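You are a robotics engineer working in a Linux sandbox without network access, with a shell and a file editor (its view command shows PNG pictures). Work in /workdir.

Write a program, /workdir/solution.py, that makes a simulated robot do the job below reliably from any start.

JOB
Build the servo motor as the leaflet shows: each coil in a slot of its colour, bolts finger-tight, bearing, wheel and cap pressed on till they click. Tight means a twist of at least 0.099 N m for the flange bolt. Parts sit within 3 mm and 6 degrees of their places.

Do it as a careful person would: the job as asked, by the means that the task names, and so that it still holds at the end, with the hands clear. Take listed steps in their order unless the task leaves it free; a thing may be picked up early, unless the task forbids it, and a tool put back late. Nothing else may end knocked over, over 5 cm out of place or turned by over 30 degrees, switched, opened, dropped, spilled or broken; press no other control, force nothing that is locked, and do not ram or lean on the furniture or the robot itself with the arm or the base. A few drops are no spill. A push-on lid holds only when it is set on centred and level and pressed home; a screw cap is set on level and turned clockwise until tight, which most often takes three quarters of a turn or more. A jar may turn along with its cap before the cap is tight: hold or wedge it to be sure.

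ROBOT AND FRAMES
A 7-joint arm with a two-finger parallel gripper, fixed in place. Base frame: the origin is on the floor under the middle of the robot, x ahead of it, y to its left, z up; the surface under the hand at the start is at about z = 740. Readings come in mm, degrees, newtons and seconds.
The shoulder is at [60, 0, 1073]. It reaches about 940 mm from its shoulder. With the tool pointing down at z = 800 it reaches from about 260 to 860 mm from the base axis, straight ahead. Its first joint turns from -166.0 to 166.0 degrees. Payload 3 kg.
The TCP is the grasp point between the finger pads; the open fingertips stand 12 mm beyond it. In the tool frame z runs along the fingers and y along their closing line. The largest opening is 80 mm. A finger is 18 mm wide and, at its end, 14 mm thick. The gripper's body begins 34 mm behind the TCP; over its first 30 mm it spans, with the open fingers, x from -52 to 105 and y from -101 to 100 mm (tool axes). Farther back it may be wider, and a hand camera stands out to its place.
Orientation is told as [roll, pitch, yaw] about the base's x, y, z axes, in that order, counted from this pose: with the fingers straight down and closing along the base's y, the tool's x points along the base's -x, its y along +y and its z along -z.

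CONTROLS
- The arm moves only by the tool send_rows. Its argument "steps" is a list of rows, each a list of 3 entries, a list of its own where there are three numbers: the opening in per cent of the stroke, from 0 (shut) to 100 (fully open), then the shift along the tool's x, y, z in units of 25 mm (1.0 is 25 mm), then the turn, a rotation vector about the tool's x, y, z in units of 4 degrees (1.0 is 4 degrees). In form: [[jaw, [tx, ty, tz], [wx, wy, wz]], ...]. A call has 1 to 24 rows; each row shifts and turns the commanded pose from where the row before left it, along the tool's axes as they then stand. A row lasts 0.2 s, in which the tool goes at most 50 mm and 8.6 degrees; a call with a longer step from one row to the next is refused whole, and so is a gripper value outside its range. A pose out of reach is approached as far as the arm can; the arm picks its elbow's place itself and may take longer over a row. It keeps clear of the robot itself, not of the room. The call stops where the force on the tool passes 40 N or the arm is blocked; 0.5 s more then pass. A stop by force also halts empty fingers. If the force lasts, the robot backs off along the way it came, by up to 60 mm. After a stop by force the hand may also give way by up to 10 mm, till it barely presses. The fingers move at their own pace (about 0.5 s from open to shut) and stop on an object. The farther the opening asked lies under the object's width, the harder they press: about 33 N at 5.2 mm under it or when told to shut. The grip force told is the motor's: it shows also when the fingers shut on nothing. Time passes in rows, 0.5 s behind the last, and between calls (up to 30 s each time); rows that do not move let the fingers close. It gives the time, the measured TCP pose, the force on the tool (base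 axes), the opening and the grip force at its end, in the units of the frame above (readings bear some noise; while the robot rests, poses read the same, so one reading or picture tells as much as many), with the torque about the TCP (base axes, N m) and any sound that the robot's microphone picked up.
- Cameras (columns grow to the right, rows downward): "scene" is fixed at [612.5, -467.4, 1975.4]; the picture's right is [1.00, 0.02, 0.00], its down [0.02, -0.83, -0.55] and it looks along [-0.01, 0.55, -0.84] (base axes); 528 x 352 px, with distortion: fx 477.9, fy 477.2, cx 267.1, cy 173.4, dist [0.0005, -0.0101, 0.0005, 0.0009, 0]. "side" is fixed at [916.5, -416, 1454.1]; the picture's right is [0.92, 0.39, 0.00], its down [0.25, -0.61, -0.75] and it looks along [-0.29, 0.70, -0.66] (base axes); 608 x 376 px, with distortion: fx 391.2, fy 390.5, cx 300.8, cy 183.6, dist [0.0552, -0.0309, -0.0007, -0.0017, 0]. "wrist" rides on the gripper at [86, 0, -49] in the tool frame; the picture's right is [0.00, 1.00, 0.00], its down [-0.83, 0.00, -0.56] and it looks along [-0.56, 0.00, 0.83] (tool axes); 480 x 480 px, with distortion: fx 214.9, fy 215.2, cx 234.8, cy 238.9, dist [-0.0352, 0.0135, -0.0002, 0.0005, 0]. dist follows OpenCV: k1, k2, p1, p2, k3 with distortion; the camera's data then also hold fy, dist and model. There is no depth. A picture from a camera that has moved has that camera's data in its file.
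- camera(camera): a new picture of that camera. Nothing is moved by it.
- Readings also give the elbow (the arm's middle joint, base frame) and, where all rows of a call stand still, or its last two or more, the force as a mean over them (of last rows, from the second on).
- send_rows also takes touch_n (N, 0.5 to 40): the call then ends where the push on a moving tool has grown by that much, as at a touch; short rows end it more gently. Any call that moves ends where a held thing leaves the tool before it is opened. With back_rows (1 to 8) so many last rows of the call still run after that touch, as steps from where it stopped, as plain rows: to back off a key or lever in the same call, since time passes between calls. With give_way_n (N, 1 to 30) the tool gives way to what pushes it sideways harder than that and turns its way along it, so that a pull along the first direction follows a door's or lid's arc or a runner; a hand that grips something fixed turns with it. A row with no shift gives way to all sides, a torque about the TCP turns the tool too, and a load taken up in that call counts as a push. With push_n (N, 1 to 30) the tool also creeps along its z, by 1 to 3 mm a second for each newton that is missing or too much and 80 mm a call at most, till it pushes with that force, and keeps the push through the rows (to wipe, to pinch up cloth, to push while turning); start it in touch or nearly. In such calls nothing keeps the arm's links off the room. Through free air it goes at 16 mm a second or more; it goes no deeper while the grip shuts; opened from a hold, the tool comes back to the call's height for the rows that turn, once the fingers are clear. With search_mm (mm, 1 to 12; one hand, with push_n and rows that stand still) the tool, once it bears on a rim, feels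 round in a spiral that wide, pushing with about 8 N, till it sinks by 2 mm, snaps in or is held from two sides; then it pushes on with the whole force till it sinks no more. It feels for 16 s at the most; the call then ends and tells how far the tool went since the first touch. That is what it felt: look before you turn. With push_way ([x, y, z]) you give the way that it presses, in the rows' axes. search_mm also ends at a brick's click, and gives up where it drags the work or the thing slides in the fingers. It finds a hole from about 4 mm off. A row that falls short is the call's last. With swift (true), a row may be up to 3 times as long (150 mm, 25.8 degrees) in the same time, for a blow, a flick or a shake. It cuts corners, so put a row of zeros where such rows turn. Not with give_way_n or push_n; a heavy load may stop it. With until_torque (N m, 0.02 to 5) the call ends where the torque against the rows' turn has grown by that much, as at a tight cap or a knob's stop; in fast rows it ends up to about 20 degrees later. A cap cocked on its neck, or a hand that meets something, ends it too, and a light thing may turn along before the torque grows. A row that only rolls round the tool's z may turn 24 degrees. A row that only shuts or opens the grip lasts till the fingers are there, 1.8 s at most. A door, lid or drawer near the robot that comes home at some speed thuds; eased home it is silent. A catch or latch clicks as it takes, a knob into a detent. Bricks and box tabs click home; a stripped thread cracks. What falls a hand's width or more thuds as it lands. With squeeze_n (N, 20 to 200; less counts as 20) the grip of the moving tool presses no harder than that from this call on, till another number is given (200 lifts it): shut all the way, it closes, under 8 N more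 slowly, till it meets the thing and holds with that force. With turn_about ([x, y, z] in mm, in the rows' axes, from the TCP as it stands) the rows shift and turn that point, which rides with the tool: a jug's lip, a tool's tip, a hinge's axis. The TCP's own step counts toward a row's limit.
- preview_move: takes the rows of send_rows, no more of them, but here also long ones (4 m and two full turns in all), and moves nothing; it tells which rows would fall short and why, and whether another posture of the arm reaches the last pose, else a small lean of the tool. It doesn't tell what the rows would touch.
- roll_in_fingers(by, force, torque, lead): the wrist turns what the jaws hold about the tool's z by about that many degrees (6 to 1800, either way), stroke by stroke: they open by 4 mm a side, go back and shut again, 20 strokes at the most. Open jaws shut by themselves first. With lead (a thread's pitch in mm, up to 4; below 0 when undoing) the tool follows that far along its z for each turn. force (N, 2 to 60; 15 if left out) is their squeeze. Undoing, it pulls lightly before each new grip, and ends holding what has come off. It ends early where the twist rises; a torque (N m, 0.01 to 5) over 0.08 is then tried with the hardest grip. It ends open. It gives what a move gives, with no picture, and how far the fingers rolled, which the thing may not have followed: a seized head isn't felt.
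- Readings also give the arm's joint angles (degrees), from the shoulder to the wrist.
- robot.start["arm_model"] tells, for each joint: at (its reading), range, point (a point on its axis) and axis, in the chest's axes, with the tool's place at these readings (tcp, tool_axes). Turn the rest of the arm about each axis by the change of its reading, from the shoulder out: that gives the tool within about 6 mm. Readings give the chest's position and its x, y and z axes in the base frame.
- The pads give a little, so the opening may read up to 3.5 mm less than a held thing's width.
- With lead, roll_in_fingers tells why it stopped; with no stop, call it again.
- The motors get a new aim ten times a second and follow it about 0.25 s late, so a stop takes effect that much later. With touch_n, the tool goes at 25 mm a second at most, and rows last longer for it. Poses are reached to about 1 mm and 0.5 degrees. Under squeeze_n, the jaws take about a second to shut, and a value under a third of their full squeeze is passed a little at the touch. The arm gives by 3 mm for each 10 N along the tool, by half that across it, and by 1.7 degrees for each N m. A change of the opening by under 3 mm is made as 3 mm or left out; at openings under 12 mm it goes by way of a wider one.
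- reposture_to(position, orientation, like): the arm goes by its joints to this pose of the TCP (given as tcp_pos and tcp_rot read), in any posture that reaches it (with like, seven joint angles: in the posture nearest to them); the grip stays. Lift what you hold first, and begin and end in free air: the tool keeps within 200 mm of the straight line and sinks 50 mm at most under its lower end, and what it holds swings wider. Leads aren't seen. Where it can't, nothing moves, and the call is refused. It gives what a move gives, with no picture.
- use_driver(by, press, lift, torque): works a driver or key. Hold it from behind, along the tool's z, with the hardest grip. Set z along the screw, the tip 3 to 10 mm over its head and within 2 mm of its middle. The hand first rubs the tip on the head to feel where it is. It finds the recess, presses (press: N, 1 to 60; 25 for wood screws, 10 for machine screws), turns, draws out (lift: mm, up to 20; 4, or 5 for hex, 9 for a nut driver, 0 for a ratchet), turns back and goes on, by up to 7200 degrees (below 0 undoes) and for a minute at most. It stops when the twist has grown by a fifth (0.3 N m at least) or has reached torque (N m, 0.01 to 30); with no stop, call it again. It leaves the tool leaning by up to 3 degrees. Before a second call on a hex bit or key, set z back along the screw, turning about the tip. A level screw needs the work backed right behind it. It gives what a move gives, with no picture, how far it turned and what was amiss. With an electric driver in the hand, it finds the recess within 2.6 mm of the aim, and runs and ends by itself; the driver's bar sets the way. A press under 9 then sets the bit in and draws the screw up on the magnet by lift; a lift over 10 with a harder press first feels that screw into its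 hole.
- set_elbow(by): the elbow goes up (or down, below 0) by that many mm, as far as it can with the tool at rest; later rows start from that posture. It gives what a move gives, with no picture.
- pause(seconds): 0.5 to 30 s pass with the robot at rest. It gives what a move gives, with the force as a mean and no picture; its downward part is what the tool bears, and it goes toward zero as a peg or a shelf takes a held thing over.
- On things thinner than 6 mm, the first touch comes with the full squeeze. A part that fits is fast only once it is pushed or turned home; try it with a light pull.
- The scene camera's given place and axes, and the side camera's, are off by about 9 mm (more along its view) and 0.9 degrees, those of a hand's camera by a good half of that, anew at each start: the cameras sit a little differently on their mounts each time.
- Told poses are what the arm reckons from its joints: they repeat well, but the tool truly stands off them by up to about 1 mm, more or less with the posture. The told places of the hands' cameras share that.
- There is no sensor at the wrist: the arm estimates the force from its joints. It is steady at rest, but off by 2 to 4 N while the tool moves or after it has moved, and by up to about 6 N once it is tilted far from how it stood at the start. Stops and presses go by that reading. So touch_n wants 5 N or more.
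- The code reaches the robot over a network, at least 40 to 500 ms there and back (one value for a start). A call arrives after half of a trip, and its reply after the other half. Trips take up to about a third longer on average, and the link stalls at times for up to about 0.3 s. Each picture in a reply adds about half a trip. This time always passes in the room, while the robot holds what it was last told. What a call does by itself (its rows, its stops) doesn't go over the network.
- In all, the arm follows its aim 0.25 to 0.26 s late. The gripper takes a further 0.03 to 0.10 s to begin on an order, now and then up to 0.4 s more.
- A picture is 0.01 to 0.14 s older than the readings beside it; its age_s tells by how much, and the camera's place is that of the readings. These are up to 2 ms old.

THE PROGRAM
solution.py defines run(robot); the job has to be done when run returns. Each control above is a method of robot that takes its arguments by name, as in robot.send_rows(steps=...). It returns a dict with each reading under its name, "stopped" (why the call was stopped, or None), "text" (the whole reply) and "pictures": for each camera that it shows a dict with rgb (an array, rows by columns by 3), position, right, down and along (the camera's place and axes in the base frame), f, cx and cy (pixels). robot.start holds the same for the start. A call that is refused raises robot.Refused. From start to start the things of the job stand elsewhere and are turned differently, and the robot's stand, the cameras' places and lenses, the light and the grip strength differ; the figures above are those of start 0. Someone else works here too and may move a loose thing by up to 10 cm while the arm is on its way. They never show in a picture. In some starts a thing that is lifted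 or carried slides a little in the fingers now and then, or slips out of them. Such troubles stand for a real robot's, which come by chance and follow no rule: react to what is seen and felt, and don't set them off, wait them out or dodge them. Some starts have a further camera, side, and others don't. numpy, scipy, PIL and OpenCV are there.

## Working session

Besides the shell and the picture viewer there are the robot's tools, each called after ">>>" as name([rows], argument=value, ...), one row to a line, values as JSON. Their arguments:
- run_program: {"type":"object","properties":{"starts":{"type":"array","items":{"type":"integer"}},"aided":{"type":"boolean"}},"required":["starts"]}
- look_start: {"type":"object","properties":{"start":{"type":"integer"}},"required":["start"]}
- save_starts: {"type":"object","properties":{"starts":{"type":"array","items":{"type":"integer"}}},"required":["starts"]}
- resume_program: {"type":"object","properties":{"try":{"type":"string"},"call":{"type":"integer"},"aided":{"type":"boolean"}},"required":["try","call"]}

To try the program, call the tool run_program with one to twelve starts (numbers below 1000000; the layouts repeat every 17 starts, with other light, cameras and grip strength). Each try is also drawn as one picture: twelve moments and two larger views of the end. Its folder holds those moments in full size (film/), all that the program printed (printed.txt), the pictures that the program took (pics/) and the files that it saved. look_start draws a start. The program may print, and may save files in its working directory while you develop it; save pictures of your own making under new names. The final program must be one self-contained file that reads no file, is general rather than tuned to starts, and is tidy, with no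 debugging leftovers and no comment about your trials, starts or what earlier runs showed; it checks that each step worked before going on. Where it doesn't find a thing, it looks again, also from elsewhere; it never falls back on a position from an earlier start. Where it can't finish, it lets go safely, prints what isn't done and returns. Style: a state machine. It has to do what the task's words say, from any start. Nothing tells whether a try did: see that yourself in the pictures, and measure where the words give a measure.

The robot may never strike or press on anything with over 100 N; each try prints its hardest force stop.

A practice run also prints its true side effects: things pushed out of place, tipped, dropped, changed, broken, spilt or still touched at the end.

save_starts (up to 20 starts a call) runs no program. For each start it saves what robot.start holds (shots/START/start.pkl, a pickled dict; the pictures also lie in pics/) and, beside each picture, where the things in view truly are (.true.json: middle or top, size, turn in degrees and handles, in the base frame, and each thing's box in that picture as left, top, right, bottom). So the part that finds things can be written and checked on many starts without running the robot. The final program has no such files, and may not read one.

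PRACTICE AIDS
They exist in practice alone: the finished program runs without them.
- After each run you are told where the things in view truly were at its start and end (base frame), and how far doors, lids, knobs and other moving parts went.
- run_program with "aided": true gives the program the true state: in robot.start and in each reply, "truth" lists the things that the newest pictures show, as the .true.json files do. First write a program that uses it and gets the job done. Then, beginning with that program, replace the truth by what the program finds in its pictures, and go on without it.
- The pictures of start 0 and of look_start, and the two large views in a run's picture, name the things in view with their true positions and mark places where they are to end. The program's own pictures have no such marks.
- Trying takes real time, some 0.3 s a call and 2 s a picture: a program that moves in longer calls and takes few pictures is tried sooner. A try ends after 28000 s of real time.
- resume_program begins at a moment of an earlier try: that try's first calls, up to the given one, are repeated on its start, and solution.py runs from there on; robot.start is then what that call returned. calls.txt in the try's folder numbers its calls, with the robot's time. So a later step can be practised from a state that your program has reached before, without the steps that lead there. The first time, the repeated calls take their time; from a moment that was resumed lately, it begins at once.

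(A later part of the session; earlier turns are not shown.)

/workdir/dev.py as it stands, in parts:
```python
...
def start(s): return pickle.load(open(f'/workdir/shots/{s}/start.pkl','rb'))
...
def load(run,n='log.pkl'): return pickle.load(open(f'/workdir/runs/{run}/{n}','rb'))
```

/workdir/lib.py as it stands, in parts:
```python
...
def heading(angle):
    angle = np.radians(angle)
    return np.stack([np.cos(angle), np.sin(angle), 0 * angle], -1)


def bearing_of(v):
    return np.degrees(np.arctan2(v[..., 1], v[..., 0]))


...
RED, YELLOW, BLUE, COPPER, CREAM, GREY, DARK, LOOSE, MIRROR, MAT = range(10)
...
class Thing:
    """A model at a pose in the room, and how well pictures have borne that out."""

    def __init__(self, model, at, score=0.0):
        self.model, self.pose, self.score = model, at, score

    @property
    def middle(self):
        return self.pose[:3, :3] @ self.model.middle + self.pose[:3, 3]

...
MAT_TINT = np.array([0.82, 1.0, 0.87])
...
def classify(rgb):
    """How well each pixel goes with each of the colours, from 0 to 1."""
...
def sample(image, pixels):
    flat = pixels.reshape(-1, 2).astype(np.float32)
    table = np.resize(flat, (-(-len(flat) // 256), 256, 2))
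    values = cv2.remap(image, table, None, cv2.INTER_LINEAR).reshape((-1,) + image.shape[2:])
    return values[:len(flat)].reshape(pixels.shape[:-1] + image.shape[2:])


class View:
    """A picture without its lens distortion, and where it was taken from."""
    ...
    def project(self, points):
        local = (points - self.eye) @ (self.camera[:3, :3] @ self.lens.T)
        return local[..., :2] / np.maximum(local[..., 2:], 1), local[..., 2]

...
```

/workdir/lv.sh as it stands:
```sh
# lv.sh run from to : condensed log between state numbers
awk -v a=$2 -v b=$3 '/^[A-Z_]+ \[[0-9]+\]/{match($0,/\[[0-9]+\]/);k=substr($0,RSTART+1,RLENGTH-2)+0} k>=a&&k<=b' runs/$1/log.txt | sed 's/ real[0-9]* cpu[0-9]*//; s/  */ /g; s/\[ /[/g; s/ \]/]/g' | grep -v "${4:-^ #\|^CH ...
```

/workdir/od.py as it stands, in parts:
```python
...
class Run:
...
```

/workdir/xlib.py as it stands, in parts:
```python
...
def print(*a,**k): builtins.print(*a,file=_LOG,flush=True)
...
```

```bash
cd /workdir && sh lv.sh 014_start84 1 19 "^ #\|^CHOOSE\|^RELEASE\|^ACCEPT" 900 | grep -v "^ pic [0-9]* $" | head -30; python3 - <<'E'
from od import *
R=Run('014_start84')
last=None
for i,p in enumerate(R.P[:40]):
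    c=[(x['centre']) for x in p['truth'] or [] if x['name']=='red coil']
    if c!=last: print(i,R.S[p['state']]['name'],c)
    last=c
E
```

```text
STUDY [1]
 rear housing[789. 277. 766.]t0s0.56 cap[580. 216. 757.]t0s0.73 busbar ring[450. 334. 747.]t0s0.71 rotor[599. 421. 811.]t0s0.53 red coil[432. 587. 771.]t0s0.59 red coil[137. 409. 770.]t0s0.51 red coil[181. 362. 751.]t90s0.51 yellow coil[328. 348. 771.]t0s0.54 yellow coil[360. 662. 770.]t0s0.54 yellow coil[258. 504. 771.]t0s0.50 blue coil[167. 804. 751.]t90s0.48 blue coil[40. 716. 770.]t0s0.42 blue coil[333. 559. 771.]t0s0.44 bearing[380. 237. 745.]t0s0.56 wheel[612. 278. 745.]t0s0.80 bolt[303. 235. 745.]t85s0.47 bolt[508. 430. 745.]t85s0.46 bolt[507. 543. 745.]t85s0.44 bolt[92. 463. 746.]t85s0.43 housing[389. 460. 788.]t0s0.51 [(np.int64(10), np.int64(2)), (np.int64(50), np.int64(0)), (np.int64(90), np.int64(1))]
INSPECT [3] red coil [180.7 362. 751.3] yaw-67.7 tilt90.0 s0.51
 pic 15 true [180.0, 361.0, 751.0] yaw-68.0 tilt90
 pic 16 true [180.0, 361.0, 751.0] yaw-68.0 tilt90
 confirm red coil [-1. -0.8 -0.4] tilt90 0.67
PREPARE [4] red coil [179.7 361.2 750.9] yaw-67.8 tilt90.0 s0.67
 plan home=False w21 grip10.0 pick22.5/49 open43 place2.5/40 [579.9 72. 740.]
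RAKE [5] red coil [179.7 361.2 750.9] yaw-67.8 tilt90.0 s0.67
LOSE [6] red coil [179.7 361.2 750.9] yaw-67.8 tilt90.0 s0.67
SEARCH [7]
 confirm busbar ring [-1.2 -0.1 -0.1] tilt0 0.67
 confirm blue coil [-1. -0.7 -0.] tilt0 0.61
 confirm bearing [-1.7 -0.1 0.] tilt0 0.64
 rear housing[789. 277. 766.]t0s0.56 cap[580. 216. 757.]t0s0.73 busbar ring[449. 334. 747.]t0s0.67 rotor[599. 421. 811.]t0s0.53 red coil[432. 587. 771.]t0s0.59 red coil[137. 408. 771.]t0s0.58 yellow coil[327. 348. 770.]t0s0.59 yellow coil[360. 662. 770.]t0s0.54 yellow coil[257. 502. 771.]t0s0.55 blue coil[167. 804. 751.]t90s0.48 blue coil[40. 716. 770.]t0s0.42 blue coil[332. 558. 771.]t0s0.61 bearing[378. 237. 745.]t0s0.64 wheel[612. 278. 745.]t0s0.80 bolt[302. 234. 746.]t85s0.40 bolt[508. 430. 745.]t85s0.46 bolt[507. 543. 745.]t85s0.44 bolt[92. 462. 746.]t85s0.37 housing[389. 460. 788.]t0s0.51 
INSPECT [9] red coil [137. 407.8 770.6] yaw-93.4 tilt0.1 s0.58
 pic 21 true [137.0, 408.0, 771.0] yaw-93.0 tilt0
 confirm red coil [-0.1 -0. -0.2] tilt0 0.59
PREPARE [10] red coil [136.9 407.8 770.4] yaw-92.1 tilt0.0 s0.59
 plan home=True w21 grip0.0 pick1.0/0 open37 place2.3/0 [386. 497.5 792.]
APPROACH [11] red coil [136.9 407.8 770.4] yaw-92.1 tilt0.0 s0.59
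 pic 22 true [137.0, 408.0, 771.0] yaw-93.0 tilt0
 confirm red coil [0.1 0. 0.] tilt0 0.58
GRASP [12] red coil [136.9 407.8 770.4] yaw-92.8 tilt0.1 s0.58
 pic 23 true [137.0, 408.0, 830.0] yaw-93.0 tilt0
 inhand [-0.6 0.1 1.] [0.3 0.7 -1.1] s0.59 [136.6 407.7 829.5] tilt0.7
CARRY [13] red coil [136.6 407.7 829.5] yaw-91.8 tilt0.7 s0.58
 pic 24 true [359.0, 437.0, 910.0] yaw-146.0 tilt1
 inhand [-0.3 -0. 0.7] [0. 1.3 0.1] s0.55 [358.5 438. 908.] tilt1.3
 goal [358.3 438.4 792.] sight [-0.2 -0.2 -0.]
0 survey [[431.0, 587.0, 771.0], [137.0, 408.0, 771.0], [180.0, 361.0, 751.0]]
17 search [[431.0, 587.0, 771.0], [137.0, 408.0, 771.0], [421.0, 414.0, 10.0]]
23 grasp [[431.0, 587.0, 771.0], [137.0, 408.0, 830.0], [421.0, 414.0, 10.0]]
24 carry [[431.0, 587.0, 771.0], [359.0, 437.0, 910.0], [421.0, 414.0, 10.0]]
25 check [[431.0, 587.0, 771.0], [358.0, 438.0, 823.0], [421.0, 414.0, 10.0]]
28 grasp [[431.0, 586.0, 831.0], [358.0, 438.0, 823.0], [421.0, 414.0, 10.0]]
29 carry [[423.0, 443.0, 910.0], [358.0, 438.0, 823.0], [421.0, 414.0, 10.0]]
30 check [[423.0, 444.0, 823.0], [358.0, 438.0, 823.0], [421.0, 414.0, 10.0]]
```

```bash
cd /workdir
F="^ #\|^CHOOSE\|^RELEASE\|^ACCEPT\|^INSERT\|^CARRY\|^APPROACH\|^GRASP\|^ goal\|^INSPECT\|^ rear h\|^ cap"; sh lv.sh 014_start76 98 135 "$F" 130 | grep -v "^ pic [0-9]* $"; for s in 68 69 72 73 76 84; do echo == $s; awk '/^INSERT/{p=$3 $4;s=""} /^TIGHTEN/{p="tighten";s=""} /^RELEASE|^CHOOSE|^CARRY|^PUT_BACK/{if(p~/wheel|cap|bear|tighten/||s~/search/)print substr(p,1,7),s,$1;p="";s=""} /^   #/{if($0~/push_n/){match($0,/\[[-0-9. ]+\] F/);split(substr($0,RSTART+1,RLENGTH-4),a," ");s=s " P" a[3] ($0~/search/?"search":"") ($0~/snap/?"!":"")} else if($0~/roll/){match($0,/rolled: [0-9]+/);s=s " R" substr($0,RSTART+8,RLENGTH-8) ($0~/twist/?"T":"")}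 else if($0~/snap/) s=s " snap"}' runs/014_start$s/log.txt | tr '\n' ';'; echo; done
```

```text
CHECK [98] blue coil [422.5 322.6 822.] yaw175.2 tilt0.1 s0.51
 pic 65 true [422.0, 322.0, 823.0] yaw175.0 tilt0
 checked (array([422.7, 321.9, 822.5]), 0.7) tilt0.0 yaw175.1 s0.50
 pic 66 true [646.0, -36.0, 747.0] yaw-42.0 tilt0
 confirm busbar ring [-0.6 0.1 0.] tilt0 0.84
PREPARE [102] busbar ring [646. -35.5 746.8] yaw53.2 tilt0.1 s0.84
 plan home=True w13.5 grip1.8 pick1.0/20 open30 place4.5/20 [460.3 318.5 848.]
 pic 67 true [646.0, -36.0, 747.0] yaw-42.0 tilt0
 confirm busbar ring [-0. -0.4 0.2] tilt0 0.82
 pic 68 true [645.0, -33.0, 808.0] yaw-38.0 tilt0
 inhand [1. 0.6 2.8] [-1.6 -1.3 -0.6] s0.65 [647. -34.2 805.3] tilt2.2
 TROUBLE [' ~~~~~~~~~~~~~~~^^', ' File "solution.py", line 1558, in watch_load']
RECOVER [106] busbar ring [507.2 278.6 916.7] yaw-53.0 tilt0.6 s0.82
LOSE [107] busbar ring [507.2 278.6 916.7] yaw-53.0 tilt0.6 s0.82
SEARCH [108]
 confirm bearing [-5.3 2.3 0.3] tilt0 0.49
 confirm wheel [0.1 -0.2 0.1] tilt0 0.78
 confirm bolt [-0.6 -0.4 0.9] tilt85 0.24
 confirm bolt [-0.1 -0.3 0.2] tilt85 0.4
 confirm busbar ring [-6.8 -0.2 3.] tilt55 0.46
 pic 73 true [601.0, 42.0, 747.0] yaw-72.0 tilt0
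 pic 74 true [601.0, 42.0, 747.0] yaw-72.0 tilt0
 confirm busbar ring [-2.1 4.8 -0.5] tilt70 0.2
PREPARE [111] busbar ring [335.6 435.7 777.8] yaw-58.4 tilt70.4 s0.20
 plan home=False w13.5 grip4.0 pick6.1/40 open30 place1.5/30 [100. 584. 740.]
 REFUSED reposture_to it found no way there; nothing moved
 TROUBLE [' ~~~~~~~~~~~^^^^^^^^^^^^^^^^^^^^^^^^^^^^^^^^^^^^^^^^^^^^^^^^^^^^^^^^', ' File "solution.py", line 1578, in travel']
RECOVER [113] busbar ring [335.6 435.7 777.8] yaw-58.4 tilt70.4 s0.20
LOSE [114] busbar ring [335.6 435.7 777.8] yaw-58.4 tilt70.4 s0.20
SEARCH [115]
 confirm bolt [0.9 -1.9 1.6] tilt85 0.39
SEARCH [117]
 confirm rear housing [2.9 -1. 0.1] tilt0 0.6
 confirm cap [0.7 -0.7 -0.1] tilt0 0.71
 confirm rotor [0.7 0.3 -0.1] tilt0 0.59
 confirm wheel [0.2 -0.4 -0.1] tilt0 0.76
 confirm bolt [0. 0.3 0.] tilt85 0.36
 confirm bolt [0. 0. 0.] tilt85 0.0
 pic 91 true [601.0, 42.0, 747.0] yaw-72.0 tilt0
 confirm busbar ring [-0.6 0.9 -0.1] tilt0 0.8
PREPARE [120] busbar ring [601.8 42.8 746.7] yaw34.9 tilt0.0 s0.80
 plan home=True w13.5 grip1.8 pick1.0/20 open30 place4.5/20 [460.3 318.5 848.]
 pic 92 true [601.0, 42.0, 747.0] yaw-72.0 tilt0
 confirm busbar ring [-0. -0.7 0.1] tilt0 0.72
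 pic 93 true [603.0, 45.0, 807.0] yaw-77.0 tilt0
 inhand [-0.8 -0.9 1.] [-1.3 2.8 -0.5] s0.55 [601.7 41.8 805.4] tilt3.1
 pic 94 true [461.0, 322.0, 886.0] yaw-67.0 tilt3
 inhand [-0.7 -0.4 0.6] [0.3 -0.4 0.1] s0.59 [459.5 318.6 884.1] tilt0.6
 pic 95 true [460.0, 323.0, 887.0] yaw-52.0 tilt3
 inhand [-0.1 -0.1 0.] [-0.2 -0.3 -0.1] s0.60 [460.1 318.7 885.] tilt0.7
CHECK [126] busbar ring [460.5 312.4 853.6] yaw-72.8 tilt0.7 s0.72
 pic 96 true [460.0, 318.0, 855.0] yaw-50.0 tilt0
 checked (array([460.2, 317.6, 854.6]), 0.7) tilt0.0 yaw-72.8 s0.86
 pic 97 true [664.0, 328.0, 810.0] yaw-81.0 tilt0
 confirm rotor [-0.4 0.4 -0.] tilt0 0.48
PREPARE [130] rotor [664.4 328.7 810.4] yaw52.0 tilt0.0 s0.48
 plan home=True w12 grip0.0 pick0.6/0 open28 place1.5/0 [460.3 318.5 756.]
 pic 98 true [664.0, 328.0, 810.0] yaw-81.0 tilt0
 confirm rotor [-0. 0. -0.] tilt0 0.52
LOSE [133] rotor [664.4 328.8 810.4] yaw36.4 tilt0.0 s0.52
SEARCH [134]
 confirm rear housing [-0.5 0.4 0.1] tilt0 0.6
 confirm cap [-0.6 0.3 -0.] tilt0 0.68
 confirm bolt [0.3 -0.1 -0.1] tilt85 0.41
== 68
redcoil  P864.1 P849.9search RELEASE;bluecoi  P860.1 P860.3search P859.3search CARRY;bluecoi  P856.3 P848.9search RELEASE;bearing  P877.8! RELEASE;tighten  R1070 R1080 R42T CHOOSE;tighten  R1080 R1080 R22T CHOOSE;tighten  R1060 R900 R209T CHOOSE;tighten  R1100 R1080 R11T CHOOSE;wheel[6  P900.8! RELEASE;cap[601  P894.2! RELEASE;
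== 69
redcoil  P853.9 P850.2search RELEASE;redcoil  P861.7 P851.6search RELEASE;yellowc  P868.3 P849.6search RELEASE;yellowc  P853. P850.1search RELEASE;bearing  P874.8! RELEASE;tighten  R1010 R900 R235T CHOOSE;tighten  R1100 R900 R184T CHOOSE;tighten  R1070 R1070 R41T CHOOSE;tighten  R1090 R1080 R42T CHOOSE;wheel[5  P897.search! RELEASE;cap[531  P894.3! RELEASE;
== 72
redcoil  P855.5 P851.7search RELEASE;redcoil  P860.9 P848.8search RELEASE;yellowc  P854. P849.4search RELEASE;bearing  P876.3! RELEASE;tighten  R1080 R1080 R42T CHOOSE;tighten  R1060 R1080 R64T CHOOSE;tighten  R1040 R1080 R64T CHOOSE;tighten  R1000 R900 R261T CHOOSE;wheel[  P900.9search! RELEASE;cap[  P893.7! RELEASE;
== 73
redcoil  P853.2 P850.6search RELEASE;redcoil  P868.4 P850.5search RELEASE;redcoil  P852.4 P849.9search RELEASE;yellowc  P865.7 P850.7search RELEASE;bearing  P881.3! RELEASE;tighten  R1070 R900 R235T CHOOSE;tighten  R1070 R1080 R22T CHOOSE;tighten  R1070 R1080 R22T CHOOSE;tighten  R1040 R1080 R32T CHOOSE;wheel[  P902.1! RELEASE;cap[  P893.8! RELEASE;
== 76
yellowc  P885.6 P848.8search RELEASE;bluecoi  P884.7 P848.5search RELEASE;bluecoi  P853. P850.search RELEASE;busbarr  P871.2 P868.1search RELEASE;bearing  P876.2! RELEASE;tighten  R1010 R1080 R64T CHOOSE;tighten  R1010 R1080 R87T CHOOSE;tighten  R1030 R1080 R85T CHOOSE;tighten  R990 R1080 R87T CHOOSE;wheel[4  P902.3! RELEASE;cap[459  P894.! RELEASE;
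== 84
bluecoi  P861.7 P852.2search RELEASE;bluecoi  P854.7 P850.1search RELEASE;bearing  P876.2! RELEASE;bolt[39  P910. P885.7search RELEASE;tighten  R1190 R900 R64T CHOOSE;tighten  R970 R1070 R135T CHOOSE;tighten  R1030 R900 R260T CHOOSE;tighten  R1040 R1080 R31T CHOOSE;wheel[3  P896.2! RELEASE;cap[388  P893.4! RELEASE;
```

```bash
cd /workdir && sh lv.sh 014_start76 105 105 "^xx" 260;  sh lv.sh 014_start76 132 132 "^xx" 200; sh lv.sh 014_start76 136 140 "^ #" 200; sh lv.sh 014_start69 27 27 "^xx" 260; F="^ #\|^CHOOSE\|^RELEASE\|^ACCEPT\|^INSERT\|^CARRY\|^APPROACH\|^GRASP\|^ goal\|^INSPECT\|^ rear h\|^ cap\|^ pic"; for s in 72 76 84; do echo == $s; grep -A3 -B12 "^LOSE" runs/014_start$s/log.txt | grep "^LOSE\|^GRASP\|^RAKE\|^APPROACH\|^INSPECT" | sed 's/  */ /g' | cut -c1-60 | grep -B1 "^LOSE" | tr '\n' ' '; done
```

```text
CARRY [105] busbar ring [647. -34.2 805.3] yaw-96.7 tilt2.2 s0.82
 #244 t470 send12 [481.4 256.4 932.3] F [-1.2 0.8 -0.3] w 0.0 stopped in row 9: the held thing left the tool; the commanded pose is now the measured one
 TROUBLE [' ~~~~~~~~~~~~~~~^^', ' File "solution.py", line 1558, in watch_load']
GRASP [132] rotor [664.4 328.8 810.4] yaw36.4 tilt0.0 s0.52
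 #337 t667 send1 [664.5 328.6 936.2] F [-0.2 0.6 -2.3] w 28.0 
 #338 t671 send12 {'touch_n': 8.0} [664.3 329.3 862.] F [0. -1.2 1.6] w 28.0 
 #339 t672 send1 [664.4 329.3 862.1] F [0.2 -1.1 1.6] w 15.5 
 #340 t673 send1 [664.3 329.3 862.1] F [0.1 -1.2 1.6] w 28.5 
 #341 t675 send6 [664.4 328.6 936.7] F [1. 1.2 -1.8] w 28.5 
INSPECT [136] rotor [665.2 328.6 810.6] yaw-7.5 tilt0.0 s0.53
 pic 103 true [665.0, 329.0, 810.0] yaw-85.0 tilt0
 confirm rotor [0.3 -0.2 -0.2] tilt0 0.5
PREPARE [137] rotor [665.6 328.4 810.5] yaw4.6 tilt0.1 s0.50
 plan home=True w12 grip0.0 pick0.6/0 open28 place1.5/0 [460.3 318.5 756.]
APPROACH [138] rotor [665.6 328.4 810.5] yaw4.6 tilt0.1 s0.50
 pic 104 true [665.0, 329.0, 810.0] yaw-85.0 tilt0
 confirm rotor [-0.5 0.5 0.1] tilt0 0.51
GRASP [139] rotor [665. 328.9 810.5] yaw-2.3 tilt0.0 s0.51
LOSE [140] rotor [665. 328.9 810.5] yaw-2.3 tilt0.0 s0.51
CARRY [27] red coil [350.4 781.9 829.3] yaw116.1 tilt0.9 s0.53
 #85 t214 send24 [492.2 541.1 953.] F [-2.8 2.9 -2.3] w 0.0 heard: thud | stopped in row 24: the held thing left the tool; the commanded pose is now the measured one
 TROUBLE [' ~~~~~~~~~~~~~~~^^', ' File "solution.py", line 1558, in watch_load']
== 72
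GRASP [122] rotor [ 724.4 -321.2 813.7] yaw-163.9 tilt0.0 s0 LOSE [123] rotor [ 724.4 -321.2 813.7] yaw-163.9 tilt0.0 s0. -- GRASP [189] bolt [ 762.3 -207.1 746.2] yaw-127.1 tilt85.5 s0 LOSE [190] bolt [ 762.3 -207.1 746.2] yaw-127.1 tilt85.5 s0. == 76
LOSE [107] busbar ring [507.2 278.6 916.7] yaw-53.0 tilt0.6  APPROACH [112] busbar ring [335.6 435.7 777.8] yaw-58.4 tilt LOSE [114] busbar ring [335.6 435.7 777.8] yaw-58.4 tilt70.4 -- GRASP [132] rotor [664.4 328.8 810.4] yaw36.4 tilt0.0 s0.52  LOSE [133] rotor [664.4 328.8 810.4] yaw36.4 tilt0.0 s0.52 r -- GRASP [139] rotor [665. 328.9 810.5] yaw-2.3 tilt0.0 s0.51 r LOSE [140] rotor [665. 328.9 810.5] yaw-2.3 tilt0.0 s0.51 re == 84
RAKE [5] red coil [179.7 361.2 750.9] yaw-67.8 tilt90.0 s0.6 LOSE [6] red coil [179.7 361.2 750.9] yaw-67.8 tilt90.0 s0.6 GRASP [93] blue coil [ 39.6 715. 770.4] yaw-0.1 tilt0.1 s0.6 LOSE [95] blue coil [ 39.1 715.2 830.6] yaw-0.0 tilt0.2 s0.6 GRASP [101] blue coil [ 74.5 747.4 751.1] yaw-98.3 tilt90.0  LOSE [103] blue coil [ 74.8 750.9 807.2] yaw-104.6 tilt88.5  RAKE [108] blue coil [ 76.7 732.1 751. ] yaw-137.7 tilt90.0  LOSE [109] blue coil [ 76.7 732.1 751. ] yaw-137.7 tilt90.0  -- GRASP [179] bearing [379.2 236.5 744.5] yaw48.5 tilt0.0 s0.7 LOSE [180] bearing [379.2 236.5 744.5] yaw48.5 tilt0.0 s0.71 RAKE [225] bolt [508.6 428.8 746.2] yaw-156.4 tilt85.4 s0.40 LOSE [226] bolt [508.6 428.8 746.2] yaw-156.4 tilt85.4 s0.40 
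```

```bash
cd /workdir && sh lv.sh 014_start72 187 189 "^xx" 150;  sh lv.sh 014_start84 177 179 "^xx" 150; sh lv.sh 014_start84 99 130 "^ #\|^CHOOSE\|^RELEASE\|^ACCEPT\|^INSERT\|^CARRY\|^APPROACH\|^GRASP\|^ goal\|^INSPECT\|^ rear h\|^ cap\|^ confirm" 150 | grep -v "^ pic [0-9]* $";  sh lv.sh 014_start84 101 101 "^xx" 150
```

```text
PREPARE [187] bolt [760.5 -205.6 746.3] yaw-129.5 tilt85.4 s0.32
 plan home=False w8 grip7.0 pick24.9/10 open45 place0.7/10 [620.7 358.3 744.]
APPROACH [188] bolt [760.5 -205.6 746.3] yaw-129.5 tilt85.4 s0.32
 #464 t962 send11 [777.1 -201. 830.7] F [-0.9 0. -1.5] w 49.6 
 pic 122 true [762.0, -207.0, 746.0] yaw-56.0 tilt85
 confirm bolt [1.8 -1.5 -0.] tilt85 0.3
GRASP [189] bolt [762.3 -207.1 746.2] yaw-127.1 tilt85.5 s0.30
 #466 t966 send1 [777.3 -201. 831.] F [-0.7 0. -1.4] w 45.6 
 #467 t970 send12 {'touch_n': 8.0} [765.2 -203. 757.2] F [-0.1 0.2 0.3] w 45.6 
 #468 t971 send1 [767.3 -204. 763.5] F [-1. 0.9 11.3] w 0.0 
 #469 t974 send1 [767.2 -203.7 763.8] F [-0.8 0.4 0.] w 45.1 
 #470 t976 send6 [776. -200.1 822.9] F [1. -0.8 -1.] w 45.1 
PREPARE [177] bearing [379.3 236.8 744.7] yaw43.4 tilt0.0 s0.74
 plan home=True w32 grip0.0 pick1.2/0 open48 place1.3/0 [389.2 460. 866.]
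APPROACH [178] bearing [379.3 236.8 744.7] yaw43.4 tilt0.0 s0.74
 #679 t1567 send24 [382.3 233.8 826.1] F [0.3 -1. 1.] w 49.6 
 #680 t1570 send8 [379.2 236.5 829.7] F [0.2 -0.8 -0.6] w 49.6 
 #681 t1571 repo [379.4 236.6 829.7] F [0.8 -1.3 -1.1] w 49.6 
 pic 247 true [379.0, 236.0, 745.0] yaw14.0 tilt0
 confirm bearing [-0.1 -0.3 -0.2] tilt0 0.71
GRASP [179] bearing [379.2 236.5 744.5] yaw48.5 tilt0.0 s0.71
 #683 t1573 send1 [379.4 236.5 829.6] F [0.8 -1.3 -1.] w 49.6 
 #684 t1578 send12 {'touch_n': 8.0} [379.2 236.5 754.4] F [-0.9 -1.2 0.2] w 49.6 
 #685 t1579 send1 [379.1 236.5 754.5] F [-0.9 -1.1 0.2] w 0.0 
 #686 t1580 send1 [379.1 236.5 754.5] F [-0.8 -1.2 0.2] w 48.3 
 #687 t1582 send6 [378.9 236. 829.4] F [2. -1.1 -0.4] w 48.3 
PREPARE [99] blue coil [74.5 747.6 751.1] yaw-98.2 tilt90.1 s0.66
 plan home=False w21 grip10.0 pick10.5/30 open41 place4.6/60 [659.9 -8. 740.]
 pic 199 true [74.0, 748.0, 751.0] yaw-98.0 tilt90
 TROUBLE [' ~~~~~~~~~~~~~~~^^', ' File "solution.py", line 1558, in watch_load']
RECOVER [102] blue coil [74.8 750.9 807.2] yaw-104.6 tilt88.5 s0.62
LOSE [103] blue coil [74.8 750.9 807.2] yaw-104.6 tilt88.5 s0.62
SEARCH [104]
 pic 204 true [77.0, 732.0, 751.0] yaw-138.0 tilt90
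 pic 205 true [77.0, 732.0, 751.0] yaw-138.0 tilt90
PREPARE [107] blue coil [76.7 732.1 751.] yaw-137.7 tilt90.0 s0.69
 plan home=False w21 grip10.0 pick8.8/30 open41 place4.6/60 [659.9 -8. 740.]
RAKE [108] blue coil [76.7 732.1 751.] yaw-137.7 tilt90.0 s0.69
LOSE [109] blue coil [76.7 732.1 751.] yaw-137.7 tilt90.0 s0.69
SEARCH [110]
 pic 210 true [41.0, 768.0, 751.0] yaw-150.0 tilt90
 pic 211 true [41.0, 768.0, 751.0] yaw-150.0 tilt90
PREPARE [113] blue coil [41.1 767.6 751.1] yaw-149.5 tilt90.1 s0.58
 plan home=False w21 grip10.0 pick11.5/30 open41 place4.6/60 [659.9 -8. 740.]
 pic 212 true [41.0, 768.0, 751.0] yaw-150.0 tilt90
 pic 213 true [44.0, 769.0, 811.0] yaw-155.0 tilt90
 inhand [-2.5 1.3 -0.5] [-3. 0.7 -0.6] s0.72 [42.8 770.3 809.4] tilt88.0
 pic 214 true [581.0, 73.0, 805.0] yaw150.0 tilt3
 inhand [0.8 -0. -0.1] [-0.3 0.7 0.2] s0.74 [579.9 72. 803.9] tilt0.4
 pic 215 true [583.0, 74.0, 771.0] yaw152.0 tilt0
PREPARE [121] blue coil [583.6 73.9 770.4] yaw151.7 tilt0.1 s0.54
 plan home=True w21 grip0.0 pick0.6/0 open37 place2.4/0 [405.1 425.8 792.]
 pic 216 true [583.0, 74.0, 771.0] yaw152.0 tilt0
 pic 217 true [583.0, 74.0, 830.0] yaw152.0 tilt0
 inhand [-0.8 0.3 0.7] [-0.3 0.6 -0.9] s0.66 [583.3 75.1 829.] tilt0.7
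 pic 218 true [352.0, 463.0, 910.0] yaw174.0 tilt1
 inhand [0. 0.2 0.1] [-0.1 0.7 -0.8] s0.63 [351.3 463.7 909.3] tilt0.7
CHECK [127] blue coil [351.4 464. 821.6] yaw175.2 tilt1.1 s0.50
 pic 219 true [352.0, 463.0, 823.0] yaw174.0 tilt0
 checked (array([351. , 463. , 822.6]), 1.6) tilt0.0 yaw174.9 s0.58
 pic 220 true [167.0, 804.0, 751.0] yaw-173.0 tilt90
 pic 221 true [167.0, 804.0, 751.0] yaw-173.0 tilt90
GRASP [101] blue coil [74.5 747.4 751.1] yaw-98.3 tilt90.0 s0.62
 #499 t1188 send1 [127.8 750.4 828.3] F [-0.6 -0.6 -0.2] w 41.1 
 #500 t1192 send12 {'touch_n': 8.0} [91. 749.2 763.2] F [0.6 0.4 1.] w 41.1 
 #501 t1194 send1 [90.8 749.8 765.] F [1.4 0.8 3.5] w 21.1 
 #502 t1195 send5 [90.3 749.3 822.2] F [0.1 -0.3 0.2] w 0.0 stopped in row 5: the held thing left the tool; the commanded pose is now the measured one
 TROUBLE [' ~~~~~~~~~~~~~~~^^', ' File "solution.py", line 1558, in watch_load']
```

>>> save_starts(starts=[100,101,102,103,104,105,106,107,108,109,110,111,112,113,114,115,116,117,118,119])

```text
shots/100: start.pkl, pics/000_scene.true.json, pics/000_wrist.true.json, pics/000_side.true.json
shots/101: start.pkl, pics/000_scene.true.json, pics/000_wrist.true.json, pics/000_side.true.json
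shots/102: start.pkl, pics/000_scene.true.json, pics/000_wrist.true.json, pics/000_side.true.json
shots/103: start.pkl, pics/000_scene.true.json, pics/000_wrist.true.json, pics/000_side.true.json
shots/104: start.pkl, pics/000_scene.true.json, pics/000_wrist.true.json, pics/000_side.true.json
shots/105: start.pkl, pics/000_scene.true.json, pics/000_wrist.true.json, pics/000_side.true.json
shots/106: start.pkl, pics/000_scene.true.json, pics/000_wrist.true.json, pics/000_side.true.json
shots/107: start.pkl, pics/000_scene.true.json, pics/000_wrist.true.json, pics/000_side.true.json
shots/108: start.pkl, pics/000_scene.true.json, pics/000_wrist.true.json, pics/000_side.true.json
shots/109: start.pkl, pics/000_scene.true.json, pics/000_wrist.true.json, pics/000_side.true.json
shots/110: start.pkl, pics/000_scene.true.json, pics/000_wrist.true.json, pics/000_side.true.json
shots/111: start.pkl, pics/000_scene.true.json, pics/000_wrist.true.json, pics/000_side.true.json
shots/112: start.pkl, pics/000_scene.true.json, pics/000_wrist.true.json, pics/000_side.true.json
shots/113: start.pkl, pics/000_scene.true.json, pics/000_wrist.true.json, pics/000_side.true.json
shots/114: start.pkl, pics/000_scene.true.json, pics/000_wrist.true.json, pics/000_side.true.json
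shots/115: start.pkl, pics/000_scene.true.json, pics/000_wrist.true.json, pics/000_side.true.json
shots/116: start.pkl, pics/000_scene.true.json, pics/000_wrist.true.json, pics/000_side.true.json
shots/117: start.pkl, pics/000_scene.true.json, pics/000_wrist.true.json, pics/000_side.true.json
shots/118: start.pkl, pics/000_scene.true.json, pics/000_wrist.true.json, pics/000_side.true.json
shots/119: start.pkl, pics/000_scene.true.json, pics/000_wrist.true.json, pics/000_side.true.json
```

```bash
cd /workdir && cat > q.py <<'E'
from od import *
import glob
def bal(rgb):
    pixels = cv2.blur(rgb,(5,5))[::4, ::4].reshape(-1, 3).astype(np.float32)
    pixels = pixels[pixels[:, 1] > 50]
    green = pixels[:, 1] / (pixels[:, ::2].max(1)+1e-3) - 1
    green = pixels[green > max(0.03, 0.55 * np.percentile(green, 95))]
    if len(green) < 0.04 * len(pixels):
        return rgb
    gains = MAT_TINT / np.median(green / green[:, 1:2], 0)
    return np.minimum(rgb * (gains / gains.min()), 255).astype(np.uint8)
old=lib.balanced
S={int(f.split('/')[1]):pickle.load(open(f,'rb')) for f in glob.glob('shots/*/start.pkl')}
for s in (68,69,70,72,73,74,76,84): S[s]=Run(f'014_start{s}').start
ims=[];out=[]
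for s in sorted(S,key=lambda s:(s%17,s)):
    o=[]
    for f in (old,bal):
        lib.balanced=f
        scene=View(S[s]['pictures']['scene']);angles=np.arange(-150,151,5.0)
        places = np.array([60,0,740]) + heading(angles)[:, None] * np.arange(300, 900, 20.0)[:, None]
        C=classify(scene.rgb)
        m=angles[(sample(C, scene.project(places)[0])[..., MAT] > 128).mean(1)>.25];o+=[int(m.min()),int(m.max())]
        W=View(S[s]['pictures']['wrist']);o.append(round(float((classify(W.rgb)[...,MAT]>128).mean()),2))
    p=S[s]['tcp_pos'];out.append(f"{s%17}:{s} b{bearing_of(np.array(p)-[60,0,0]):.0f} {o[:3]} {o[3:] if abs(np.subtract(o[:3],o[3:])*[1,1,200]).max()>6 else ''}")
print('\n'.join(' | '.join(out[i:i+3]) for i in range(0,len(out),3)))
E
python3 q.py
```

```text
0:0 b58 [-10, 85, 0.42]  | 0:68 b78 [-15, 95, 0.28]  | 0:102 b74 [-5, 90, 0.34] 
0:119 b44 [-10, 90, 0.3]  | 1:1 b70 [0, 95, 0.31]  | 1:69 b58 [0, 95, 0.29] 
1:103 b10 [-15, 90, 0.22]  | 2:2 b84 [-10, 105, 0.31]  | 2:70 b92 [-150, 150, 0.31] [-15, 105, 0.31]
2:104 b1 [-15, 90, 0.23]  | 3:3 b52 [-10, 105, 0.35]  | 3:105 b26 [-10, 100, 0.28] 
4:4 b15 [-60, 50, 0.25]  | 4:72 b-38 [-45, 40, 0.28]  | 4:106 b1 [-60, 40, 0.27] 
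5:5 b4 [-55, 40, 0.29]  | 5:73 b-3 [-55, 45, 0.38]  | 5:107 b-46 [-60, 25, 0.27] 
6:6 b42 [-10, 110, 0.36]  | 6:74 b81 [10, 110, 0.34]  | 6:108 b60 [-10, 105, 0.35] 
7:7 b75 [0, 95, 0.24]  | 7:109 b76 [0, 100, 0.32]  | 8:8 b37 [-20, 95, 0.3] 
8:76 b27 [-20, 100, 0.3]  | 8:110 b81 [-15, 105, 0.38]  | 9:9 b79 [5, 105, 0.29] 
9:111 b27 [0, 95, 0.25]  | 10:10 b68 [-5, 100, 0.29]  | 10:112 b36 [-15, 95, 0.29] 
11:11 b-5 [-10, 85, 0.17]  | 11:113 b-1 [-10, 85, 0.22]  | 12:12 b92 [-5, 100, 0.37] 
12:114 b34 [-15, 100, 0.26]  | 13:13 b66 [-15, 100, 0.35]  | 13:115 b70 [0, 100, 0.36] 
14:14 b41 [-15, 90, 0.29]  | 14:116 b51 [-10, 90, 0.33]  | 15:15 b75 [-15, 100, 0.38] 
15:100 b-8 [-15, 85, 0.19]  | 15:117 b27 [-10, 95, 0.3]  | 16:16 b105 [5, 105, 0.23] 
16:84 b77 [5, 105, 0.25]  | 16:101 b16 [-10, 100, 0.28]  | 16:118 b83 [5, 100, 0.26] 
```

```bash
cd /workdir && cat > q.py <<'E'
from od import *
def g(rgb):
    pixels = cv2.blur(rgb,(5,5))[::4, ::4].reshape(-1, 3).astype(np.float32)
    pixels = pixels[pixels[:, 1] > 50]
    green = pixels[:, 1] / (pixels[:, ::2].max(1)+1e-3) - 1
    green = pixels[green > max(0.03, 0.55 * np.percentile(green, 95))]
    return np.r_[np.median(green / green[:, 1:2], 0)[::2] if len(green) else (1,1),len(green)/14400]
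def o(rgb):
    pixels = rgb[::4, ::4].reshape(-1, 3).astype(np.float32)
    green = pixels[(pixels[:, 1] > 50) & (pixels[:, 1] > 1.03 * pixels[:, ::2].max(1))]
    return np.r_[np.median(green / green[:, 1:2], 0)[::2],len(green)/14400]
np.set_printoptions(precision=3)
for s in (68,69,72,73,74,76,84):
    R=Run(f'014_start{s}');I=[cv2.imdecode(p['rgb'],1) for p in R.P[::3]];G=np.array([g(i) for i in I]);O=np.array([o(i) for i in I])
    print(s,g(np.ascontiguousarray(R.start['pictures']['wrist']['rgb']))[:2],np.median(G,0)[:2],G.std(0)[:2],G.min(0),G.max(0)[:2],'old',np.median(O,0)[:2],O.std(0)[:2])
E
python3 q.py
```

```text
68 [0.827 0.826] [0.837 0.827] [0.008 0.004] [0.819 0.818 0.19 ] [0.85  0.837] old [0.839 0.829] [0.009 0.005]
69 [0.846 0.881] [0.839 0.875] [0.006 0.004] [0.827 0.865 0.073] [0.85  0.883] old [0.841 0.876] [0.007 0.004]
72 [0.792 0.836] [0.79  0.831] [0.009 0.004] [0.767 0.82  0.196] [0.811 0.839] old [0.805 0.839] [0.024 0.013]
73 [0.84  0.874] [0.833 0.869] [0.01  0.005] [0.804 0.855 0.175] [0.853 0.878] old [0.835 0.871] [0.012 0.006]
74 [0.752 0.903] [0.756 0.905] [0.006 0.003] [0.742 0.899 0.206] [0.766 0.909] old [0.761 0.907] [0.024 0.003]
76 [0.848 0.836] [0.854 0.838] [0.009 0.005] [0.838 0.831 0.093] [0.903 0.863] old [0.855 0.84 ] [0.014 0.01 ]
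84 [0.85  0.806] [0.85  0.803] [0.007 0.004] [0.828 0.794 0.188] [0.869 0.811] old [0.853 0.805] [0.008 0.004]
```

```bash
cd /workdir && cat src/a_base.py | sed -n 1,108p | grep -v "^$" | head -100; sed -n '/^class Model/,$p' src/c_solids.py | head -60; sed -n 85,92p runs/014_start74/calls.txt; grep -n -B3 "^CHOOSE \[28\]" runs/014_start74/log.txt | cut -c1-100
```

```text
"""Builds the servo motor of the leaflet.
The hand camera surveys the bench and every thing on it is fitted with a solid model. Each part is then looked at
closely, gripped in a way that is clear of its neighbours both there and at the motor, measured again in the fingers,
fitted by feel and checked. Lengths are in mm, angles in degrees, forces in N, and poses are 4 x 4 matrices.
"""
import functools
import itertools
from collections import Counter, namedtuple
import cv2
import numpy as np
from scipy import ndimage
from scipy.optimize import least_squares, linear_sum_assignment
from scipy.spatial.transform import Rotation
TABLE = 740.0
X, Y, Z = np.eye(3)
# ----------------------------------------------------------------------------------------------------------- geometry
def pose(axes=np.eye(3), place=(0, 0, 0)):
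    axes, place = np.asarray(axes, float), np.asarray(place, float)
    out = np.zeros(np.broadcast_shapes(axes.shape[:-2], place.shape[:-1]) + (4, 4))
    out[..., :3, :3], out[..., :3, 3], out[..., 3, 3] = axes, place, 1
    return out
def shift(*place):
    return pose(place=place[0] if len(place) == 1 else place)
def rotation(vector):
    vector = np.array(vector, float)
    return Rotation.from_rotvec(vector.reshape(-1, 3), degrees=True).as_matrix().reshape(vector.shape[:-1] + (3, 3))
def rotation_vector(axes):
    return Rotation.from_matrix(axes.reshape(-1, 3, 3)).as_rotvec(degrees=True).reshape(axes.shape[:-2] + (3,))
def turn(axis, angle):
    return pose(rotation(np.multiply.outer(angle, axis)))
def inverse(a):
    return np.linalg.inv(a)
def carry(a, points):
    """Points (N x 3) moved by a pose, or by each of a stack of poses."""
    return points @ a[..., :3, :3].swapaxes(-1, -2) + a[..., None, :3, 3]
def length(v):
    return np.linalg.norm(v, axis=-1)
def unit(v):
    return v / np.maximum(length(v), 1e-9)[..., None]
def heading(angle):
    angle = np.radians(angle)
    return np.stack([np.cos(angle), np.sin(angle), 0 * angle], -1)
def bearing_of(v):
    return np.degrees(np.arctan2(v[..., 1], v[..., 0]))
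def angle_between(a, b):
    return np.degrees(np.arccos(np.clip((unit(a) * unit(b)).sum(-1), -1, 1)))
def wrap(angle, period=360):
    return (angle + period / 2) % period - period / 2
def difference(a, b):
    """The shift and the turn, in base axes, that lead from pose a to pose b."""
    return b[..., :3, 3] - a[..., :3, 3], rotation_vector(b[..., :3, :3] @ a[..., :3, :3].swapaxes(-1, -2))
def nudge(a, move, spin):
    return pose(rotation(spin) @ a[..., :3, :3], a[..., :3, 3] + move)
def line(a, b, step=45.0, angle=8.0):
    """Poses along the straight way from a (left out) to b."""
    move, spin = difference(a, b)
    count = int(max(1, np.ceil(length(move) / step), np.ceil(length(spin) / angle)))
    share = np.arange(1, count + 1)[:, None] / count
    return nudge(a, share * move, share * spin)
def grid(*axes):
    return np.stack(np.meshgrid(*axes, indexing='ij'), -1).reshape(-1, len(axes)).astype(float)
def spread(low, high, step):
    """The middles of equal cells, none longer than step, between low and high."""
    count = max(1, int(np.ceil((high - low) / step)))
    return low + (np.arange(count) + 0.5) * (high - low) / count
DOWN = pose(np.diag([-1.0, 1.0, -1.0]))
class Model:
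    """The shape and the colours of one kind of thing, upright on its foot. It looks the same turned by 'period'."""

    def __init__(self, name, pieces, period, step, shiny=False):
        self.name, self.pieces, self.period, self.step = name, pieces, period, step
        points, normals, colours = joined((p, n, np.full(len(p), piece.colour))
                                          for piece in pieces for p, n in piece.faces(1.6 * step))
        colours[shiny & (normals[:, 2] == 0)] = MIRROR
        bare = self.distance(points + 0.3 * normals) > 0.1
        self.points, self.normals, self.colours = points[bare], normals[bare], colours[bare]
        edges = joined(edge for piece in pieces for edge in piece.edges(step))
        bare = self.distance(edges[0] + 0.3 * edges[2]) > 0.1
        self.edges = [column[bare] for column in edges]
        self.shell = np.concatenate([self.points, self.edges[0]])
        self.middle = (self.shell.min(0) + self.shell.max(0)) / 2
        self.radius = length(self.shell - self.middle).max()
        self.height = self.shell[:, 2].max()

    def distance(self, p):
        out = self.pieces[0].distance(p)
        for piece in self.pieces[1:]:
            out = np.minimum(out, piece.distance(p))
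        return out

    def cast(self, eye, rays):
        return np.min([piece.cast(eye, rays) for piece in self.pieces], 0)

    def contours(self, eye):
        """Points of all edges and outlines, their directions, and the way out of the solid at each."""
        return joined([self.edges] + [edge for piece in self.pieces for edge in piece.outline(eye, self.step)])


class Thing:
    """A model at a pose in the room, and how well pictures have borne that out."""

    def __init__(self, model, at, score=0.0):
        self.model, self.pose, self.score = model, at, score

    @property
    def middle(self):
        return self.pose[:3, :3] @ self.model.middle + self.pose[:3, 3]

    @property
    def tilt(self):
        return angle_between(self.pose[:3, 2], Z)

    def distance(self, points, within=30.0):
        """How far points are from the solid; all that is farther than 'within' counts as that far."""
        out = np.full(points.shape[:-1], within)
        offset = points - self.middle
        near = np.einsum('...i,...i', offset, offset) < (self.model.radius + within) ** 2
        if near.any():
            out[near] = np.minimum(within, self.model.distance(carry(inverse(self.pose), points[near])))
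        return out

    def cast(self, eye, rays):
        """How far rays of unit length go till they meet the solid."""
        out = np.full(len(rays), np.inf)
        offset = self.middle - eye
        near = offset @ offset - np.maximum(rays @ offset, 0) ** 2 < self.model.radius ** 2
85 200.5 s send_rows
86 203.4 s send_rows
87 205.1 s reposture_to
88 205.2 s camera
89 206.6 s send_rows
90 207.6 s send_rows
91 209.4 s send_rows
92 210.4 s send_rows
140-   #92 t210 send1  [629.6  87.7 754.5] F [ 1.1 -1.3 -1.6] w 67.5 
141-   #93 t212 send4  [629.1  87.9 779.6] F [ 0.7  0.  -1.4] w 67.5 
142-   #94 t213 send3  [628.9  88.5 829.8] F [ 0.2 -0.4 -0.9] w 67.5 
143:CHOOSE [28] red coil [628.5  88.2 750.1] yaw-79.3 tilt90.0 s0.66 real428 cpu133
```

```bash
cd /workdir && cat runs/014_start*/log.txt runs/012_start1[3-6]/log.txt | awk '/^[A-Z]+ \[/{p=$3; if(p~/red|yellow|blue/)p="coil"; st=$1} /checked/{print p,"checked",substr($NF,2)} /inhand/{match($0,/ s[0-9.]+ /);print p,"inhand",substr($0,RSTART+2,RLENGTH-3)} /confirm/&&st~/INSPECT/{print p,"inspect",$NF}' | python3 -c "
import sys,collections,numpy as np
D=collections.defaultdict(list)
for l in sys.stdin:
    a=l.split()
    try: D[a[0],a[1]].append(float(a[2]))
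    except: pass
for k in sorted(D): print(*k,len(D[k]),np.sort(D[k])[:4],np.median(D[k]))"
```

```text
bearing checked 9 [0.66 0.69 0.71 0.73] 0.74
bearing inhand 18 [0.51 0.52 0.54 0.57] 0.655
bearing inspect 21 [0.   0.46 0.59 0.69] 0.76
bolt checked 39 [0.47 0.51 0.51 0.54] 0.65
bolt inhand 111 [0.05 0.1  0.28 0.3 ] 0.62
bolt inspect 70 [0.26 0.26 0.28 0.29] 0.375
busbar checked 10 [0.83 0.85 0.86 0.86] 0.875
busbar inhand 22 [0.35 0.55 0.58 0.58] 0.655
busbar inspect 12 [0.2  0.76 0.78 0.8 ] 0.825
cap checked 9 [0.75 0.77 0.79 0.84] 0.84
cap inhand 20 [0.57 0.59 0.62 0.64] 0.87
cap inspect 9 [0.77 0.78 0.8  0.81] 0.81
coil checked 88 [0.36 0.37 0.37 0.38] 0.52
coil inhand 270 [0.3  0.33 0.39 0.42] 0.63
coil inspect 157 [0.32 0.41 0.47 0.49] 0.63
rear checked 10 [0.56 0.56 0.56 0.56] 0.585
rear inhand 22 [0.5  0.5  0.51 0.53] 0.57
rear inspect 12 [0.48 0.54 0.56 0.57] 0.585
rotor checked 10 [0.63 0.64 0.65 0.67] 0.68
rotor inhand 24 [0.52 0.6  0.6  0.61] 0.65
rotor inspect 16 [0.37 0.4  0.48 0.48] 0.57
wheel checked 9 [0.24 0.77 0.8  0.8 ] 0.83
wheel inhand 20 [0.73 0.73 0.74 0.74] 0.775
wheel inspect 9 [0.74 0.77 0.77 0.78] 0.79
```

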